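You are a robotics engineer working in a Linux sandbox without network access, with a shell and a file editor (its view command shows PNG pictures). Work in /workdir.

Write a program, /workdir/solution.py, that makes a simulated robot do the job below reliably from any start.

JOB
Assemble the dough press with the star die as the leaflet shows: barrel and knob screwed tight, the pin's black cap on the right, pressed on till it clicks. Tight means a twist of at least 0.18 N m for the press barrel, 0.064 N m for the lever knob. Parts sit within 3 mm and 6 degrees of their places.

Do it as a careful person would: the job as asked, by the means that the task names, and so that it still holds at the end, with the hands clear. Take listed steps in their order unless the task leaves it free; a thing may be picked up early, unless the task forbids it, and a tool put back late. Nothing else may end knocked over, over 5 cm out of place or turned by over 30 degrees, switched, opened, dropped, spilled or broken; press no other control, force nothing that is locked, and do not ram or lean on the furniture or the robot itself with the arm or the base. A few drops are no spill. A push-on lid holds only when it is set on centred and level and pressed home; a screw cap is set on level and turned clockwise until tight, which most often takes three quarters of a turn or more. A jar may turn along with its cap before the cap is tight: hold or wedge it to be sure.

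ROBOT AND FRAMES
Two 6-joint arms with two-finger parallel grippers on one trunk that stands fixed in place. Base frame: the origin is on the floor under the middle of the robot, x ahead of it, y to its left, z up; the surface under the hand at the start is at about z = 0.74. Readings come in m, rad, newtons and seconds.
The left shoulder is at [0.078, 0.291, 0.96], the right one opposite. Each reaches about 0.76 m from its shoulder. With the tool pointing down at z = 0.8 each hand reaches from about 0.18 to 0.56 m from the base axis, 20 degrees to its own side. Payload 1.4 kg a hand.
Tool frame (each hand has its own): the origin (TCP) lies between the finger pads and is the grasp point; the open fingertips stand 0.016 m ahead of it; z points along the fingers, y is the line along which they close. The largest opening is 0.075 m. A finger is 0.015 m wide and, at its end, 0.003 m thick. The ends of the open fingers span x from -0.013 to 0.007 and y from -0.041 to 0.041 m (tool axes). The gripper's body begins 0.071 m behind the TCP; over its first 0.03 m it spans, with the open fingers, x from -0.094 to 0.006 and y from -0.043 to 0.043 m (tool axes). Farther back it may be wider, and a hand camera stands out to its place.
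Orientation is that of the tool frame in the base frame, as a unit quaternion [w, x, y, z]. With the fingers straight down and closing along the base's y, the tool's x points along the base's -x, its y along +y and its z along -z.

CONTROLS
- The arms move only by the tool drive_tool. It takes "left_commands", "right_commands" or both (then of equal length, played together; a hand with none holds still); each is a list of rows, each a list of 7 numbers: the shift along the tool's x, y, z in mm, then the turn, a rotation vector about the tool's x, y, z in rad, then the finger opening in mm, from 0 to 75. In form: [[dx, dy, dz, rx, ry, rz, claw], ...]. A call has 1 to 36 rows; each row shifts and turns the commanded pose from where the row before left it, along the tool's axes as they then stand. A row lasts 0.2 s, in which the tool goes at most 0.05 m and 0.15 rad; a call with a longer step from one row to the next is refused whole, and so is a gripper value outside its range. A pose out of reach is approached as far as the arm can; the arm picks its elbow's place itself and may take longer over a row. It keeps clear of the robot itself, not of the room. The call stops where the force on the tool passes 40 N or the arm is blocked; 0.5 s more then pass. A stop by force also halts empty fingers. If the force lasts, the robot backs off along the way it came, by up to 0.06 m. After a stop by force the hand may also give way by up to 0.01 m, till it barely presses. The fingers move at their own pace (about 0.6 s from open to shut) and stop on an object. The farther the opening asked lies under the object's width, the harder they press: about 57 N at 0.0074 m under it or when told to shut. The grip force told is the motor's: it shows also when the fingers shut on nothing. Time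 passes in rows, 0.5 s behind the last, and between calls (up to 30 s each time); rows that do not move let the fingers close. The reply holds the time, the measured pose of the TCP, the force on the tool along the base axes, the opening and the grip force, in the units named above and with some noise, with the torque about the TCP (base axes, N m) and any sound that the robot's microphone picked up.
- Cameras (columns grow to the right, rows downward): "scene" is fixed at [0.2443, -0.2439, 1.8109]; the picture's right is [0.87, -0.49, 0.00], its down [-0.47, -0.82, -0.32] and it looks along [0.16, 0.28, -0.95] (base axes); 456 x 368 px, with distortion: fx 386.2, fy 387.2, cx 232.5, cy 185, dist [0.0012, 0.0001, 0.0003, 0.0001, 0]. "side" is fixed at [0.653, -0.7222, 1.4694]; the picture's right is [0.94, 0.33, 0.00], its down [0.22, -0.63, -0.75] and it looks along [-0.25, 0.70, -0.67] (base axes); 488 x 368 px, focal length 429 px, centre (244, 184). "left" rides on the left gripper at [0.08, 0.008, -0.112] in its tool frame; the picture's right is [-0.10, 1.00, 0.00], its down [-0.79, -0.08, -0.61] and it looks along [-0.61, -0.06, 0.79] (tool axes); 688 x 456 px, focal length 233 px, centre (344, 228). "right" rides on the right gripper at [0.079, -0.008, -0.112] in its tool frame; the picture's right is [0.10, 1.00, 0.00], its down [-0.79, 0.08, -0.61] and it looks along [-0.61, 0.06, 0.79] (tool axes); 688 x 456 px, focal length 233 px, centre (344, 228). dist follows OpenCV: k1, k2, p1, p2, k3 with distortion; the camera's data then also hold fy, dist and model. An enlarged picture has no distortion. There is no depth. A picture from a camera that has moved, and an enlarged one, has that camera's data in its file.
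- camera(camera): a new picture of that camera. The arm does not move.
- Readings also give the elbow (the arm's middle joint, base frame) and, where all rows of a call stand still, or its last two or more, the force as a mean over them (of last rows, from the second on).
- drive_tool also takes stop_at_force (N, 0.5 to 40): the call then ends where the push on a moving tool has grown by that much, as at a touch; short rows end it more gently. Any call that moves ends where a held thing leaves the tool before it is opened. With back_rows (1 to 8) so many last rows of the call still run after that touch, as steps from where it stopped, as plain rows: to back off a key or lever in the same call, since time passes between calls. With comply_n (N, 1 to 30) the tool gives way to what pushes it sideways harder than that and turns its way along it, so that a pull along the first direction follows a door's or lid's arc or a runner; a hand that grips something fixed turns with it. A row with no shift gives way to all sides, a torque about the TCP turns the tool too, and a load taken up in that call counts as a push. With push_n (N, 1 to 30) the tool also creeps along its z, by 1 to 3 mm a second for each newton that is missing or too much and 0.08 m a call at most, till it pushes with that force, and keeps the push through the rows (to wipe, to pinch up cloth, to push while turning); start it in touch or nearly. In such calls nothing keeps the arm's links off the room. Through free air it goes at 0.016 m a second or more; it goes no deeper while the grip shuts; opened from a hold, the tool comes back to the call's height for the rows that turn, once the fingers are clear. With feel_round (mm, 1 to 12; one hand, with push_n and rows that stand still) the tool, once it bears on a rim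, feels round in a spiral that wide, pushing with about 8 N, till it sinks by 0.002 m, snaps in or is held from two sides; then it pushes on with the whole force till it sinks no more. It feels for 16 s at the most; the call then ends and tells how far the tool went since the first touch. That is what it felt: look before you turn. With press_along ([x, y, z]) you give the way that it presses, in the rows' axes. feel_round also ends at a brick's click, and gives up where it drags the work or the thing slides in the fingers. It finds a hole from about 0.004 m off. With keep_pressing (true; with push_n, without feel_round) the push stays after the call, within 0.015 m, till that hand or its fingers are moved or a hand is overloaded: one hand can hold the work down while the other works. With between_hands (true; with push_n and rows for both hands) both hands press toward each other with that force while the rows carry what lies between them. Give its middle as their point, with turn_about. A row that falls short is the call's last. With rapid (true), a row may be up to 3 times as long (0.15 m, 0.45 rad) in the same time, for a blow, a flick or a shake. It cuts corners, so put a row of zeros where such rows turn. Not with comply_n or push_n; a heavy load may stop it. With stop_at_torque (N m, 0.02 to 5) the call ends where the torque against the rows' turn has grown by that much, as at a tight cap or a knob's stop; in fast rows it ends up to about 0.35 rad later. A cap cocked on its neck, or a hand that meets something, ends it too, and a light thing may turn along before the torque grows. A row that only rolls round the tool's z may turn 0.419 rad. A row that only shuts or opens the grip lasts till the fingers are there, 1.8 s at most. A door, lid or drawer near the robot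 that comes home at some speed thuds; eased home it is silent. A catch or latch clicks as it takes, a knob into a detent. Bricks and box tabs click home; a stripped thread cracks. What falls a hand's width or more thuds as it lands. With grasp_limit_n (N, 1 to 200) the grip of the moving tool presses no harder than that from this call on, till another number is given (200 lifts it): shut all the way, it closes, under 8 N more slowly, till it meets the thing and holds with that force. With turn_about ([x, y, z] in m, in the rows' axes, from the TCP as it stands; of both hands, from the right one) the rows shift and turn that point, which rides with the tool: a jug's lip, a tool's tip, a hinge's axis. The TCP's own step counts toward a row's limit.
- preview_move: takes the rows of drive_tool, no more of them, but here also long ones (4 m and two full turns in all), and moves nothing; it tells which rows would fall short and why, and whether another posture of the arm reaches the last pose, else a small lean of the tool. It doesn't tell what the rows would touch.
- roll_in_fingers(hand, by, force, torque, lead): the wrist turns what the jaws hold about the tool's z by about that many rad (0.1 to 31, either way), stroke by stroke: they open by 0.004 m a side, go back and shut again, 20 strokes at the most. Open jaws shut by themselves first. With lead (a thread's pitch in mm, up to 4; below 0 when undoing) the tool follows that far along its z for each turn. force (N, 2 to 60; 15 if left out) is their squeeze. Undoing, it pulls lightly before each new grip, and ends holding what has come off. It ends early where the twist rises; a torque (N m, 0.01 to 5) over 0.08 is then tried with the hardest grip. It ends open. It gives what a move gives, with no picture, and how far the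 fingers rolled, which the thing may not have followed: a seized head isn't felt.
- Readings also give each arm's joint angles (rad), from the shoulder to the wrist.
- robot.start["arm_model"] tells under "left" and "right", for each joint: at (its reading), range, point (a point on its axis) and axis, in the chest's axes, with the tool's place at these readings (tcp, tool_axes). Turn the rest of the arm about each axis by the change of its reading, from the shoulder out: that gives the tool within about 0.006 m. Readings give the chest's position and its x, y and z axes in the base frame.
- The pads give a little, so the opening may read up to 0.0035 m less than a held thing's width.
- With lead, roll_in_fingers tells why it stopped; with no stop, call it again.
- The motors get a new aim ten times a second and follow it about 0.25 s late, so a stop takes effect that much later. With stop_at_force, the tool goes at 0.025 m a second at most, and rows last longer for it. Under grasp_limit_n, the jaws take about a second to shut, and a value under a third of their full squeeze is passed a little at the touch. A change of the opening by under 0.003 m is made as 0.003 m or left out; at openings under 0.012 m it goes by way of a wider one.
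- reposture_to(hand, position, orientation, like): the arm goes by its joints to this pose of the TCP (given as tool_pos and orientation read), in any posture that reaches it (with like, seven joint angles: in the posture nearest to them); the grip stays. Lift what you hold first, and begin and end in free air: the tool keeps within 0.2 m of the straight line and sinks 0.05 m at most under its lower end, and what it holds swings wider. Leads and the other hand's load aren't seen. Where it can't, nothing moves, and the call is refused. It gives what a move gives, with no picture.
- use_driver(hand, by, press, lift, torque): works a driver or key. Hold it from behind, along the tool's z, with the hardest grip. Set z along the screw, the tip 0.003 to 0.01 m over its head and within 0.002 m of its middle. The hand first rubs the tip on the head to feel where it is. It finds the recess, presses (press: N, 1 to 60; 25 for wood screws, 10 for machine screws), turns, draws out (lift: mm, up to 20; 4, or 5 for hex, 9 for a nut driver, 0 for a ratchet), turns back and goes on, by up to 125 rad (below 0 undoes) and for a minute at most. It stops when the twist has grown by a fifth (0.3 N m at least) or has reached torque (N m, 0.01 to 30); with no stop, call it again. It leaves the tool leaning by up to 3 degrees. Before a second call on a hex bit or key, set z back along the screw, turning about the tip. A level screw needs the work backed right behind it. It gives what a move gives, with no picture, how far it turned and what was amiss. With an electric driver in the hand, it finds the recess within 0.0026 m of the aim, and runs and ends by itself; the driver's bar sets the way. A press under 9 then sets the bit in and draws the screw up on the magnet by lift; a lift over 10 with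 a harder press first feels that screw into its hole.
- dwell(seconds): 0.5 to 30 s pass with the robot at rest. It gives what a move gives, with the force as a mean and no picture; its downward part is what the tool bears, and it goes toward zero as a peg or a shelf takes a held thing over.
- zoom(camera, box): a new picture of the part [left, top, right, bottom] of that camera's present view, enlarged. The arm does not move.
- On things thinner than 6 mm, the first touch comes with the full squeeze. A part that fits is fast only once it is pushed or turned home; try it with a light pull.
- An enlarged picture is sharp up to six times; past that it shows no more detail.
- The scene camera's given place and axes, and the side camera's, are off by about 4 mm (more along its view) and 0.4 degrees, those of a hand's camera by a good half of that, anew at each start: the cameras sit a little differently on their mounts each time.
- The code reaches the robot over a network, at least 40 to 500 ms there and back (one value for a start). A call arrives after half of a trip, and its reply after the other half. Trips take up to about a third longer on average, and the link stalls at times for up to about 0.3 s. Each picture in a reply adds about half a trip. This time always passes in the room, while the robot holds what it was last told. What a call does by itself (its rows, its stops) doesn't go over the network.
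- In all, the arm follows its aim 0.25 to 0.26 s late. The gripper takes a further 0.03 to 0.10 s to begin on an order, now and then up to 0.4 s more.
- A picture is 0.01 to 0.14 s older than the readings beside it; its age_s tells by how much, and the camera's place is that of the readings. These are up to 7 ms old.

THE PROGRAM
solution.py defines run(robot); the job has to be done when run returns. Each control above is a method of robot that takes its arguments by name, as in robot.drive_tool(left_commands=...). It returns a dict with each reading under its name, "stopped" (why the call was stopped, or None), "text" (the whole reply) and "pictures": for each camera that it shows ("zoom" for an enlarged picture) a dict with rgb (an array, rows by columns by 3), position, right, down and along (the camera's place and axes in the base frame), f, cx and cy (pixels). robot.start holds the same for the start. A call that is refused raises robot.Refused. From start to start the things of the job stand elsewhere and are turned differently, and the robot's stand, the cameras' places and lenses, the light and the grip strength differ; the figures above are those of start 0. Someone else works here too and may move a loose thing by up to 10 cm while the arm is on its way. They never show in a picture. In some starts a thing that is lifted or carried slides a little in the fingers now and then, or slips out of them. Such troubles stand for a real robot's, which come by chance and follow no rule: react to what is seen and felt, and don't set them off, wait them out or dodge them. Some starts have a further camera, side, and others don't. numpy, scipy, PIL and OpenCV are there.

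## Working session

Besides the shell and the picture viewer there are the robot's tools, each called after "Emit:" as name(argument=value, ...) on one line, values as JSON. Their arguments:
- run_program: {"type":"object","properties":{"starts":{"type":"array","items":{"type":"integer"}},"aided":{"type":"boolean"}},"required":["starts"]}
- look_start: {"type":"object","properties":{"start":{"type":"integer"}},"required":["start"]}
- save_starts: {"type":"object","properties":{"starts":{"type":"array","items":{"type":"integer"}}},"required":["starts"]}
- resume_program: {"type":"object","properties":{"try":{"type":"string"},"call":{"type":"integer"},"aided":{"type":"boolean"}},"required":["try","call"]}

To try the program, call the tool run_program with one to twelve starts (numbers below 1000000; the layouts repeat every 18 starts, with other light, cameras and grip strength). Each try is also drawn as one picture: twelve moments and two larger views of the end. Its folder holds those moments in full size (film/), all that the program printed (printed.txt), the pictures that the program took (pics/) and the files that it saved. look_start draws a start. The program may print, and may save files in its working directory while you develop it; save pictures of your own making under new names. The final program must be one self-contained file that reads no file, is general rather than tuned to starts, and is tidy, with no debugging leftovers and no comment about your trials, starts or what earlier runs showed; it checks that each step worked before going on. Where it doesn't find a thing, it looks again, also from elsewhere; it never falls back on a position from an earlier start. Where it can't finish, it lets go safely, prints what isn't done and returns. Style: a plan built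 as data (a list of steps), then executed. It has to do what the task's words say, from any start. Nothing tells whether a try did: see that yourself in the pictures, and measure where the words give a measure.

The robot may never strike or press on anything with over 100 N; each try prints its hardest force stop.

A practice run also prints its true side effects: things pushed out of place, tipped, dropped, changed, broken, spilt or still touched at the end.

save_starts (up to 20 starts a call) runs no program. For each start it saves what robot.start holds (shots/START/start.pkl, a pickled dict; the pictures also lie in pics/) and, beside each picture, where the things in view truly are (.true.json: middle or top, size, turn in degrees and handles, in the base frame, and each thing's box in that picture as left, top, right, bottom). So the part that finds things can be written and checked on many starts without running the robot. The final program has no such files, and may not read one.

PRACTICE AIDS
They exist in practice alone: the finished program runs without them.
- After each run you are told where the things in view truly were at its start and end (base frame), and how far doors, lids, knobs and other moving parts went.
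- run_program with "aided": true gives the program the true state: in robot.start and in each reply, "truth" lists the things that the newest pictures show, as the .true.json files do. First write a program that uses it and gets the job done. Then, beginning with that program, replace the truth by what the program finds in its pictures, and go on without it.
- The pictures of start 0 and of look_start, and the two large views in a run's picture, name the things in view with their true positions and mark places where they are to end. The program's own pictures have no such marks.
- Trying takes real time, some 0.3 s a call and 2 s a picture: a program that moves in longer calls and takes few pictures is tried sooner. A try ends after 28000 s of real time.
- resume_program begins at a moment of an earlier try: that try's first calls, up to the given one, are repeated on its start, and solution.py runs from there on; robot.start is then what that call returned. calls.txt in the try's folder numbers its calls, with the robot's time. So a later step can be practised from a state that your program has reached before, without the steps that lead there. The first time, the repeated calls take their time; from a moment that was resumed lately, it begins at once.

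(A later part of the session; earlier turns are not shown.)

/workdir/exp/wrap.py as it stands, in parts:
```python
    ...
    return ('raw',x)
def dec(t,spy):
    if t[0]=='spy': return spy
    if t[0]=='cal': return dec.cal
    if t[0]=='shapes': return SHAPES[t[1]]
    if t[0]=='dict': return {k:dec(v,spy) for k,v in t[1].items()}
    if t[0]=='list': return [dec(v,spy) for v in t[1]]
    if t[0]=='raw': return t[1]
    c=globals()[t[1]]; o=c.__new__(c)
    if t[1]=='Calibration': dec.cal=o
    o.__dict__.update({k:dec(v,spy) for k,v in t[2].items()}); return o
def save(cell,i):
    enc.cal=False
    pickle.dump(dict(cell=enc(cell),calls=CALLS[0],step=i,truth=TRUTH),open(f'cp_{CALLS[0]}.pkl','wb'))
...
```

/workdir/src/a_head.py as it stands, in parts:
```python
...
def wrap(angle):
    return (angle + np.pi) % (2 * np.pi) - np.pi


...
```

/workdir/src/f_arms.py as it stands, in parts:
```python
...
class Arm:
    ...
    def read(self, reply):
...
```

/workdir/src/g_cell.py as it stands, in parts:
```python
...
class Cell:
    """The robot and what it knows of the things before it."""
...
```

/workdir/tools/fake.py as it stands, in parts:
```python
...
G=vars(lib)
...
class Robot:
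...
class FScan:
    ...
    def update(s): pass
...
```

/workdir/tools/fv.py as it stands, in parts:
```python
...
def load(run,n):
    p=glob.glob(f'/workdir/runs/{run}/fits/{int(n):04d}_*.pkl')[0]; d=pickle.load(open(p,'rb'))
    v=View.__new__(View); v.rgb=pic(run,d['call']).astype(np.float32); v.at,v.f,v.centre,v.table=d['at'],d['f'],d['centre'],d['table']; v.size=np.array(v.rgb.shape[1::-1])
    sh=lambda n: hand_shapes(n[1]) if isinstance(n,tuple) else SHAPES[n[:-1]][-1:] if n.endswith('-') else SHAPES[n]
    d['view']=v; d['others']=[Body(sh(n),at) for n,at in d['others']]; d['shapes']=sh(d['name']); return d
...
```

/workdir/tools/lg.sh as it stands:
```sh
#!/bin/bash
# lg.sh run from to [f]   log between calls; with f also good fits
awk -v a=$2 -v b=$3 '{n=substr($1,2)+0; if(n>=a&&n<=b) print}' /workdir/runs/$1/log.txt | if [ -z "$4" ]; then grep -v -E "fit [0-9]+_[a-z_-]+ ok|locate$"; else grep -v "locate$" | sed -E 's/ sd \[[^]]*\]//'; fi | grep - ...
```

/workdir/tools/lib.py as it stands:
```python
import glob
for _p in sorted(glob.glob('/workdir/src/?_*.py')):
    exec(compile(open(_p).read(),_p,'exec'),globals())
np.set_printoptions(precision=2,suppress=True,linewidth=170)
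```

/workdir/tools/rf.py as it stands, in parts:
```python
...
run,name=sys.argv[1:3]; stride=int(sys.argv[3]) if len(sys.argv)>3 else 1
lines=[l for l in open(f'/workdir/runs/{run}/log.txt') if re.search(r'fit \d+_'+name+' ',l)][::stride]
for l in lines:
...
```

```bash
cd /workdir; ls runs/031_start8 | grep -v cp_ | tr '\n' ' '; tools/lg.sh 031_start8 335 398 f | cut -c1-200 | head -60
```

```text
calls.txt film film.png fits log.txt moves.txt pics printed.txt solution.py start.pkl [335 509s] fit 0138_lever ok sup 0.73 cov 0.88 n 670 f 574 moved [0. -0.3 0.1 -0. -0.1 -0.] see_load
[337 513s] slide left off [0.3 72.8 0.1]
[337 513s] enter left 25 9 -> [461.7 24.3 908.7 -0. -0. -93.6] 
[338 515s] slide left 3 off [-0.6 71.4 -2.1]
[339 515s] fit 0139_stand ok sup 0.99 cov 0.92 n 225 f 378 moved [0.3 0. 0.2 -0. 0. 0.] sight
[340 515s] fit 0140_lever ok sup 0.73 cov 0.87 n 628 f 573 moved [0.1 0.6 0.5 0.5 -0.1 0.] see_load
[341 518s] slide left off [-0.6 73.3 0.3]
[342 519s] slide left off [-0.8 71.9 0.6]
[343 521s] slide left off [0.2 71. 1.1]
[347 525s] fit 0141_stand ok sup 0.98 cov 0.92 n 355 f 430 moved [0. 0.6 0.1 0. 0. 0.] sight
[348 525s] fit 0142_lever ok sup 0.92 cov 0.85 n 330 f 483 moved [0.3 -0.5 -0. -0.1 0.4 0.] see_mounted
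[348 525s] inspect lever left .. -> (left, [0.3 -0.5 -0. -0.1 0.4 0.]) 
[348 525s] true stand [467. 33. -93.] believed [460.57 24.56 -93.53] piston [0.4 -8. 130.] lever [0.7 6. 184.]
[348 525s] STEP 9 push the pin in from the left cpu 24
[349 525s] plan_haul pin .. -> <pin left hold 7 mark 0.64 rest None> 
[351 529s] fit 0143_pin- BAD sup 0.05 cov 0.33 n 171 f 699 moved [-4.6 3.5 -0.2 -0. -0. 0.] sight
[351 529s] TROUBLE the pin is not where it was see_loose<see<close_on<pick<fetch<insert_pin
[351 529s] PRINT trouble with 'push the pin in from the left': the pin is not where it was
[358 539s] survey .. 
[360 539s] STEP 9 push the pin in from the left cpu 25
[369 550s] survey .. 
[369 550s] plan_haul pin .. -> <pin left hold 7 mark 0.63 rest None> 
[371 554s] fit 0179_pin- ok sup 0.92 cov 0.93 n 170 f 697 moved [-1.5 0.2 0.8 0. 0. -0.] sight
[375 560s] fit 0180_pin- ok sup 0.87 cov 0.80 n 211 f 699 moved [-0.7 -2.2 -0.7 0. -0. 0.1] sight
[378 564s] fit 0181_pin ok sup 0.80 cov 0.65 n 348 f 781 moved [-0.5 -1.3 -0.1 -0.3 -0.1 -0.] see_load
[378 564s] pick <pin left hold 7 mark 0.63 rest None> 
[379 570s] TROUBLE no free way for the right arm route<go<travel<approach<hold_post<insert_pin
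[379 570s] PRINT trouble with 'push the pin in from the left': no free way for the right arm
[383 576s] survey .. 
[383 576s] plan_haul pin 
[383 576s] TROUBLE no way to put the pin aside set_aside<empty_hands<recover
[383 576s] PRINT trouble with 'push the pin in from the left': no way to put the pin aside
[386 580s] survey .. 
[386 580s] plan_haul pin 
[386 580s] TROUBLE no way to put the pin aside set_aside<empty_hands<make_room<recover
[386 580s] PRINT trouble with 'push the pin in from the left': no way to put the pin aside
[389 583s] survey .. 
[389 583s] plan_haul pin 
[389 583s] TROUBLE no way to put the pin aside set_aside<empty_hands<make_room<recover
[389 583s] PRINT trouble with 'push the pin in from the left': no way to put the pin aside
[392 587s] survey .. 
[392 587s] plan_haul pin 
[392 587s] TROUBLE no way to put the pin aside set_aside<empty_hands<make_room<recover
[392 587s] PRINT trouble with 'push the pin in from the left': no way to put the pin aside
[395 590s] survey .. 
[395 590s] plan_haul pin 
[395 590s] TROUBLE no way to put the pin aside set_aside<empty_hands<make_room<recover
[395 590s] PRINT trouble with 'push the pin in from the left': no way to put the pin aside
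[397 594s] plan_haul pin 
[397 594s] TROUBLE no way to put the pin aside set_aside<give_up
[397 594s] PRINT while letting go: no way to put the pin aside
[398 598s] PRINT not done: push the pin in from the left; press the cap on from the right till it clicks; set the knob on the stud; screw the knob tight; centre the lever; push the pin's hea
```

```bash
cd /workdir; tools/lg.sh 031_start3 640 740 f | grep -v "_stand ok" | cut -c1-170 | head -70
```

```text
[640 978s] fit 0228_knob ok sup 0.93 cov 0.91 n 211 f 699 moved [0.5 0.4 0.6 0.4 0.5 0.] see_mounted
[640 978s] see_threaded left knob -> ([424.2 47.8 928.5 -0.1 -0. -100.2], -1.26) 
[650 992s] look_from [-0. -29.1 187.7] (0, -0.60, 1) -> left 
[652 992s] fit 0231_lever ok sup 0.91 cov 0.87 n 298 f 697 moved [-2.5 -0.9 1.6 -0.9 -0.3 -2.] see_mounted
[652 992s] inspect lever -> (left, [-2.5 -0.9 1.6 -0.9 -0.3 -2.]) 
[654 996s] fit 0233_lever ok sup 0.97 cov 0.81 n 126 f 401 moved [0.3 0.1 -1.1 0.8 -0.4 0.1] see_mounted
[655 996s] fit 0234_knob ok sup 0.97 cov 0.95 n 202 f 699 moved [1.2 1. -3. 0.4 0.1 0.] see_mounted
[655 996s] see_threaded left knob -> ([424. 47.5 928.3 -0.1 -0.1 -100.3], -3.02) 
[658 999s] fit 0236_lever ok sup 0.98 cov 0.90 n 82 f 370 moved [0. 0.5 -0.6 0.4 -0.1 0.1] see_mounted
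[659 999s] fit 0237_knob ok sup 0.93 cov 0.91 n 214 f 699 moved [0.9 0.8 1. 0.3 0.5 0.] see_mounted
[659 999s] see_threaded left knob -> ([424.6 47.4 928.7 -0.1 -0. -100.2], -2.00) 
[669 1014s] look_from [-0. -29.1 187.7] (0, -0.60, 1) -> left 
[671 1014s] fit 0240_lever ok sup 0.87 cov 0.88 n 289 f 699 moved [-1.5 -0.9 0.6 -0.5 0.1 -1.4] see_mounted
[671 1014s] inspect lever -> (left, [-1.5 -0.9 0.6 -0.5 0.1 -1.4]) 
[673 1017s] fit 0242_lever ok sup 0.97 cov 0.83 n 136 f 402 moved [0.5 0.2 -0.8 0.6 -0.4 0.1] see_mounted
[674 1017s] fit 0243_knob ok sup 0.96 cov 0.95 n 200 f 699 moved [0.8 0.6 -2.3 0.5 0. -0.] see_mounted
[674 1017s] see_threaded left knob -> ([423. 45.7 928. -0.1 -0. -100.4], -2.27) 
[677 1021s] fit 0245_lever ok sup 0.98 cov 0.91 n 85 f 369 moved [0. 0.3 -0.4 0.2 -0.2 0.1] see_mounted
[678 1021s] fit 0246_knob ok sup 0.93 cov 0.91 n 238 f 697 moved [0.6 0.4 0.8 0.6 0.3 0.] see_mounted
[678 1021s] see_threaded left knob -> ([423.4 45.5 928.8 0. -0. -100.3], -1.48) 
[688 1035s] look_from [-0. -29.1 187.7] (0, -0.60, 1) -> left 
[690 1035s] fit 0249_lever ok sup 0.88 cov 0.88 n 288 f 699 moved [-1.1 -0.5 0.5 -0.3 0.3 -1.3] see_mounted
[690 1035s] inspect lever -> (left, [-1.1 -0.5 0.5 -0.3 0.3 -1.3]) 
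[692 1038s] fit 0251_lever ok sup 0.96 cov 0.83 n 138 f 407 moved [0.3 -0.1 -0.9 0.6 -0.4 0.1] see_mounted
[693 1038s] fit 0252_knob ok sup 0.96 cov 0.95 n 200 f 699 moved [0.7 0.5 -2. 0.5 -0. 0.] see_mounted
[693 1038s] see_threaded left knob -> ([422.5 44.4 927.8 -0.2 -0.1 -100.4], -2.00) 
[696 1042s] fit 0254_lever ok sup 0.99 cov 0.92 n 82 f 369 moved [0.1 0.4 -0.4 0.2 -0.2 0.1] see_mounted
[697 1042s] fit 0255_knob ok sup 0.92 cov 0.92 n 217 f 699 moved [0.4 0.4 0.8 0.6 0.4 0.] see_mounted
[697 1042s] see_threaded left knob -> ([423. 44.8 928.2 -0. -0. -100.3], -1.21) 
[704 1051s] TROUBLE the lever does not stay in the middle centre_lever
[704 1051s] PRINT trouble with 'centre the lever': the lever does not stay in the middle
[709 1059s] survey .. 
[710 1059s] STEP 13 centre the lever cpu 43
[711 1063s] look_from [-0. -29.1 187.7] (0, -0.60, 1) -> left 
[713 1063s] fit 0258_lever ok sup 0.93 cov 0.88 n 278 f 699 moved [-0.4 -1.2 0.6 -0.4 0.3 -1.1] see_mounted
[713 1063s] inspect lever -> (left, [-0.4 -1.2 0.6 -0.4 0.3 -1.1]) 
[715 1067s] fit 0260_lever ok sup 0.96 cov 0.82 n 139 f 405 moved [-0. 0.2 -1. 0.7 -0.4 0.1] see_mounted
[716 1067s] fit 0261_knob ok sup 0.97 cov 0.95 n 201 f 697 moved [0.8 0.6 -2.1 0.4 0.1 0.] see_mounted
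[716 1067s] see_threaded left knob -> ([422.6 44.7 927.9 -0. 0. -100.3], -2.11) 
[719 1071s] fit 0263_lever ok sup 0.98 cov 0.89 n 77 f 369 moved [0.1 0.4 -0.4 0.2 -0.2 0.2] see_mounted
[720 1071s] fit 0264_knob ok sup 0.91 cov 0.90 n 218 f 699 moved [0.5 0.4 0.8 0.7 0.5 0.] see_mounted
[720 1071s] see_threaded left knob -> ([423.2 45. 928.6 -0.1 -0. -100.3], -1.30) 
[730 1084s] look_from [-0. -29.1 187.7] (0, -0.60, 1) -> left 
[732 1084s] fit 0267_lever ok sup 0.94 cov 0.90 n 285 f 699 moved [-0.3 -0.9 0.6 -0.4 0.1 -0.3] see_mounted
[732 1084s] inspect lever -> (left, [-0.3 -0.9 0.6 -0.4 0.1 -0.3]) 
[732 1084s] true stand [481. 34. -100.] believed [485.94 31.92 -100.21] cap [30. 77.4 179.] knob [-0.7 -65.1 207.]
[732 1084s] STEP 14 push the pin's head home cpu 45
[733 1088s] look_from [-10.6 77.8 179.5] (-0.50, -1, 1.20) -> left 
[735 1088s] fit 0269_pin ok sup 0.83 cov 0.85 n 130 f 699 moved [-0. -0.1 0.9 0.5 -0.2 0.] see_mounted
[735 1088s] inspect pin None -> (left, [-0. -0.1 0.9 0.5 -0.2 0.]) 
[735 1088s] true stand [481. 34. -100.] believed [485.93 31.97 -100.2] cap [30. 77.4 179.] knob [-0.7 -65.1 207.]
[735 1088s] STEP 15 see that the dish is still at its stop cpu 45
[737 1096s] look_from [1.4 -7.9 30.6] (0.60, -1, 0.70) -> left 
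[739 1096s] fit 0271_dish ok sup 0.82 cov 0.67 n 190 f 697 moved [-1.4 0.2 0.1 -0.1 -0.3 0.] see_mounted
[739 1096s] inspect dish None .. -> (left, [0. -0.7 0.4 -0. -0.2 -0.]) 
[739 1096s] true stand [481. 34. -100.] believed [485.86 31.94 -100.21] cap [30. 77.4 179.] knob [-0.7 -65.1 207.]
[739 1096s] STEP 16 take the hands clear cpu 46
[740 1100s] true stand [481. 34. -100.] believed [485.86 31.94 -100.21] cap [30. 77.4 179.] knob [-0.7 -65.1 207.]
```

```bash
cd /workdir; grep -E "TRUE-MOVE|BAD.*sight|true stand" runs/031_start8/log.txt | sed -E 's/ +/ /g; s/\[ /[/g; s/ sd \[[^]]*\]//' | cut -c1-150; tools/lg.sh 031_start8 352 370 f | head; grep -E "_pin- ok.*locate" runs/031_start8/log.txt | cut -c1-120; cd tools; n=$(grep -E "BAD.*sight" ../runs/031_start8/log.txt | sed -E 's/.*fit 0*([0-9]+)_.*/\1/' | tr '\n' ' '); ./py fv.py 031_start8 2 0.9 $n c358
```

```text
[44 35s] true stand [415. 34. -86.] believed [406.08 25.81 -85.83]
[57 60s] true stand [415. 34. -86.] believed [406.7 26.08 -86.41]
[68 83s] TRUE-MOVE press stand 4 mm to [468. 33. 837.] tilt 0
[72 85s] true stand [468. 33. -93.] believed [459.15 23.01 -93.12]
[75 90s] fit 0065_dish BAD sup 0.15 cov 0.71 n 456 f 699 moved [-9.3 -8.3 -0.9 0. 0.2 0. ] sight
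[113 150s] TRUE-MOVE catch dish 54 mm to [455. 34. 771.] tilt 0
[113 150s] TRUE-MOVE pivot pin 14 mm to [380. 137. 785.] tilt 162
[113 150s] TRUE-MOVE pin block 10 mm to [375. 136. 768.] tilt 16
[114 153s] TRUE-MOVE catch dish 5 mm to [460. 34. 771.] tilt 0
[114 153s] TRUE-MOVE pivot pin 5 mm to [385. 137. 785.] tilt 157
[116 156s] TRUE-MOVE pivot pin 17 mm to [369. 136. 780.] tilt 180
[116 156s] TRUE-MOVE pin block 11 mm to [369. 137. 762.] tilt 0
[118 156s] true stand [468. 33. -93.] believed [458.69 24.87 -93.41] dish [-0.6 -7. 31. ]
[122 166s] fit 0079_die BAD sup 0.10 cov 0.61 n 295 f 699 moved [-11.8 -4.3 0. 0. -0. -0.1] sight
[156 212s] true stand [468. 33. -93.] believed [459.64 23.58 -93.51] dish [-0.6 -7. 31. ] die [0.4 -8. 86. ]
[182 252s] true stand [467. 33. -93.] believed [459.38 24.37 -93.91] die [0.4 -7. 86. ] barrel [0.4 -7. 116. ]
[260 397s] true stand [467. 33. -93.] believed [459.81 22.74 -93.75] die [0.4 -7. 86. ] barrel [0.4 -7. 110. ]
[293 444s] true stand [467. 33. -93.] believed [459.95 24.22 -93.57] barrel [0.4 -7. 110. ] piston [0.4 -8. 130. ]
[348 525s] true stand [467. 33. -93.] believed [460.57 24.56 -93.53] piston [0.4 -8. 130. ] lever [0.7 6. 184. ]
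[351 529s] fit 0143_pin- BAD sup 0.05 cov 0.33 n 171 f 699 moved [-4.6 3.5 -0.2 -0. -0. 0. ] sight
[358 539s] survey .. 
[360 539s] STEP 9 push the pin in from the left cpu 25
[369 550s] survey .. 
[369 550s] plan_haul pin .. -> <pin left hold 7 mark 0.63 rest None> 
[5 7s]      fit 0003_pin- ok  sup 0.83 cov 0.97 n 100 f 2394 moved [-0.2 -1.7  0.   0.   0.  -0. ] sd [0.2 0.2 0.  0.  0
[21 17s]      fit 0027_pin- ok  sup 0.44 cov 0.70 n 77 f 699 moved [2.5 2.2 0.  0.  0.  0. ] sd [0.5 0.2 0.  0.  0.  6. 
[37 29s]      fit 0042_pin- ok  sup 0.90 cov 0.93 n 64 f 699 moved [ 2.9  3.2  0.   0.   0.  -0. ] sd [0.4 0.4 0.  0.  0
[37 29s]      fit 0044_pin- ok  sup 0.48 cov 0.76 n 67 f 699 moved [-2.8  0.5  0.   0.   0.   0. ] sd [0.6 0.6 0.  0.  0
[367 546s]      fit 0177_pin- ok  sup 0.93 cov 0.95 n 93 f 699 moved [-5.1  0.7  0.   0.   0.  -0. ] sd [0.2 0.1 0.  0. 
```

View /workdir/view/a.png

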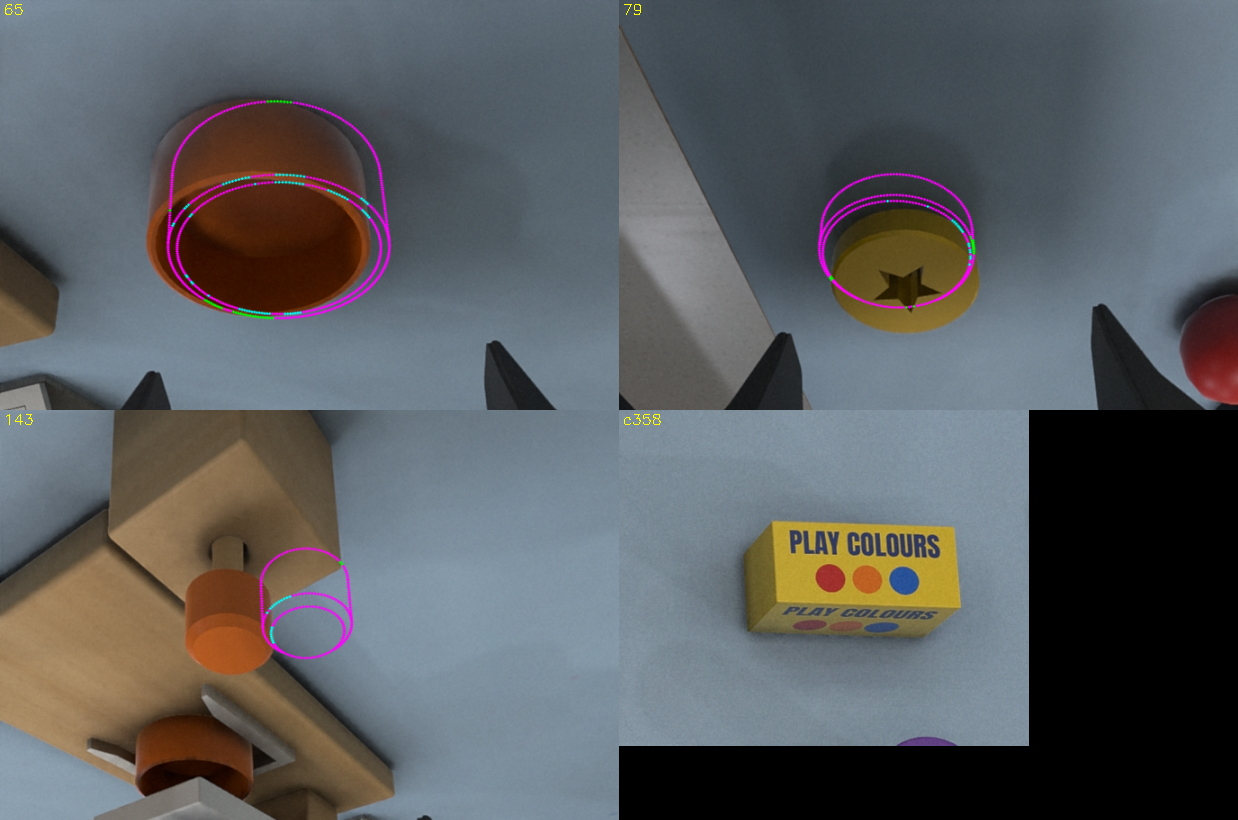

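```bash
cd /workdir/tools; sed -n 70,200p fake.py; grep -E "locate$" ../runs/031_start8/log.txt | grep " ok " | awk '{print $1,$4,$7,$13}' | head -34 | tr '\n' ';'; cat > cp.py <<'EOF'
# load a checkpoint into the offline harness
from fake import *
import re
src=open('/workdir/exp/wrap.py').read()
exec(src[src.index('def dec('):src.index('def save(')],G)
def loadcp(path):
    d=pickle.load(open('/workdir/runs/'+path,'rb')); cell=Cell(Robot()); cell.__dict__.update(G['dec'](d['cell'],Robot()).__dict__); return cell,d
EOF
```

```text
            try:
                if tr: recover(cell,last)
                action(cell,**options); note('done',words[:30],f'{time.time()-t:.1f}s cpu {0.2*(ROWS[0]-r0):.0f}s'); break
            except Trouble as e:
                last=e; tb=traceback.extract_tb(e.__traceback__); note('TROUBLE',words[:30],e,'<'.join(f.name for f in tb[::-1])); bad.append(LOG[-1])
        else:
            bad.append('GAVE UP'); break
    print('LAYOUT',n,f'cpu {time.time()-t0:.0f}s move {0.2*ROWS[0]:.0f}s stand',placing(cell.stand)*[1,1,1/DEG], 'carries',sum('carry_stand' in l for l in LOG),'rests',sum('plan_haul' in l and 'None' not in l for l in LOG),flush=True)
    print('\n'.join(LOG if verbose else bad),flush=True)
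    return cell
if __name__=='__main__':
    for a in sys.argv[1:]:
        if a!='-q': dry(int(a),'-q' not in sys.argv)
[4 0001_stand 0.93 1217;[4 0002_stand 0.58 1217;[5 0003_pin- 0.83 2394;[8 0008_block 0.97 2394;[8 0009_block 0.97 2394;[9 0010_dish 0.90 2396;[11 0012_barrel 0.91 2396;[11 0013_barrel 0.46 2396;[12 0015_piston 0.91 2396;[13 0018_lever 0.66 1982;[13 0019_lever 0.76 1982;[13 0020_lever 0.66 1982;[13 0021_lever 0.83 1982;[14 0022_cap 0.98 2396;[17 0025_knob 0.96 2396;[21 0027_pin- 0.44 699;[29 0036_cap 0.71 699;[31 0039_knob 0.51 699;[32 0040_noodle_die 0.44 699;[33 0041_noodle_die 0.71 699;[37 0042_pin- 0.90 699;[37 0044_pin- 0.48 699;[38 0047_dish 0.78 697;[39 0048_die 0.84 697;[40 0049_lever 0.96 699;[40 0050_lever 0.88 699;[41 0051_cap 0.94 699;[43 0054_knob 0.98 697;[72 0064_noodle_die 0.89 2394;[82 0066_dish 0.86 2396;[130 0081_die 0.91 2396;[367 0176_pin 0.45 699;[367 0177_pin- 0.93 699;
```

```bash
cd /workdir; wc -l src/*; ls tools; ls runs | tail -12
```

```text
   115 src/a_head.py
    52 src/b_kin.py
   172 src/c_shapes.py
   142 src/d_parts.py
   258 src/e_vision.py
   205 src/f_arms.py
   247 src/g_cell.py
   229 src/h_survey.py
   187 src/i_grips.py
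   162 src/j_handle.py
   205 src/k_stand.py
   459 src/l_steps.py
    91 src/m_plan.py
  2524 total
am.py
bp.py
build.py
cp.py
dev.sh
dims.pkl
ed.py
err.pkl
fake.py
fv.py
lay.py
lay2.py
lg.sh
lib.py
m1.py
m2.py
m3.py
m4.py
m5.py
m6.py
m7.py
mont.py
ortho.py
py
raw.py
refit.py
rf.py
t1.py
t10.py
t11.py
t12.py
t13.py
t14.py
t15.py
t16.py
t17.py
t18.py
t19.py
t2.py
t3.py
t4.py
t5.py
t6.py
t7.py
t8.py
t9.py
top.py
029_start1
029_start2
029_start6
029_start7
030_start0
030_start2
030_start5
030_start7
031_start1
031_start3
031_start6
031_start8
```

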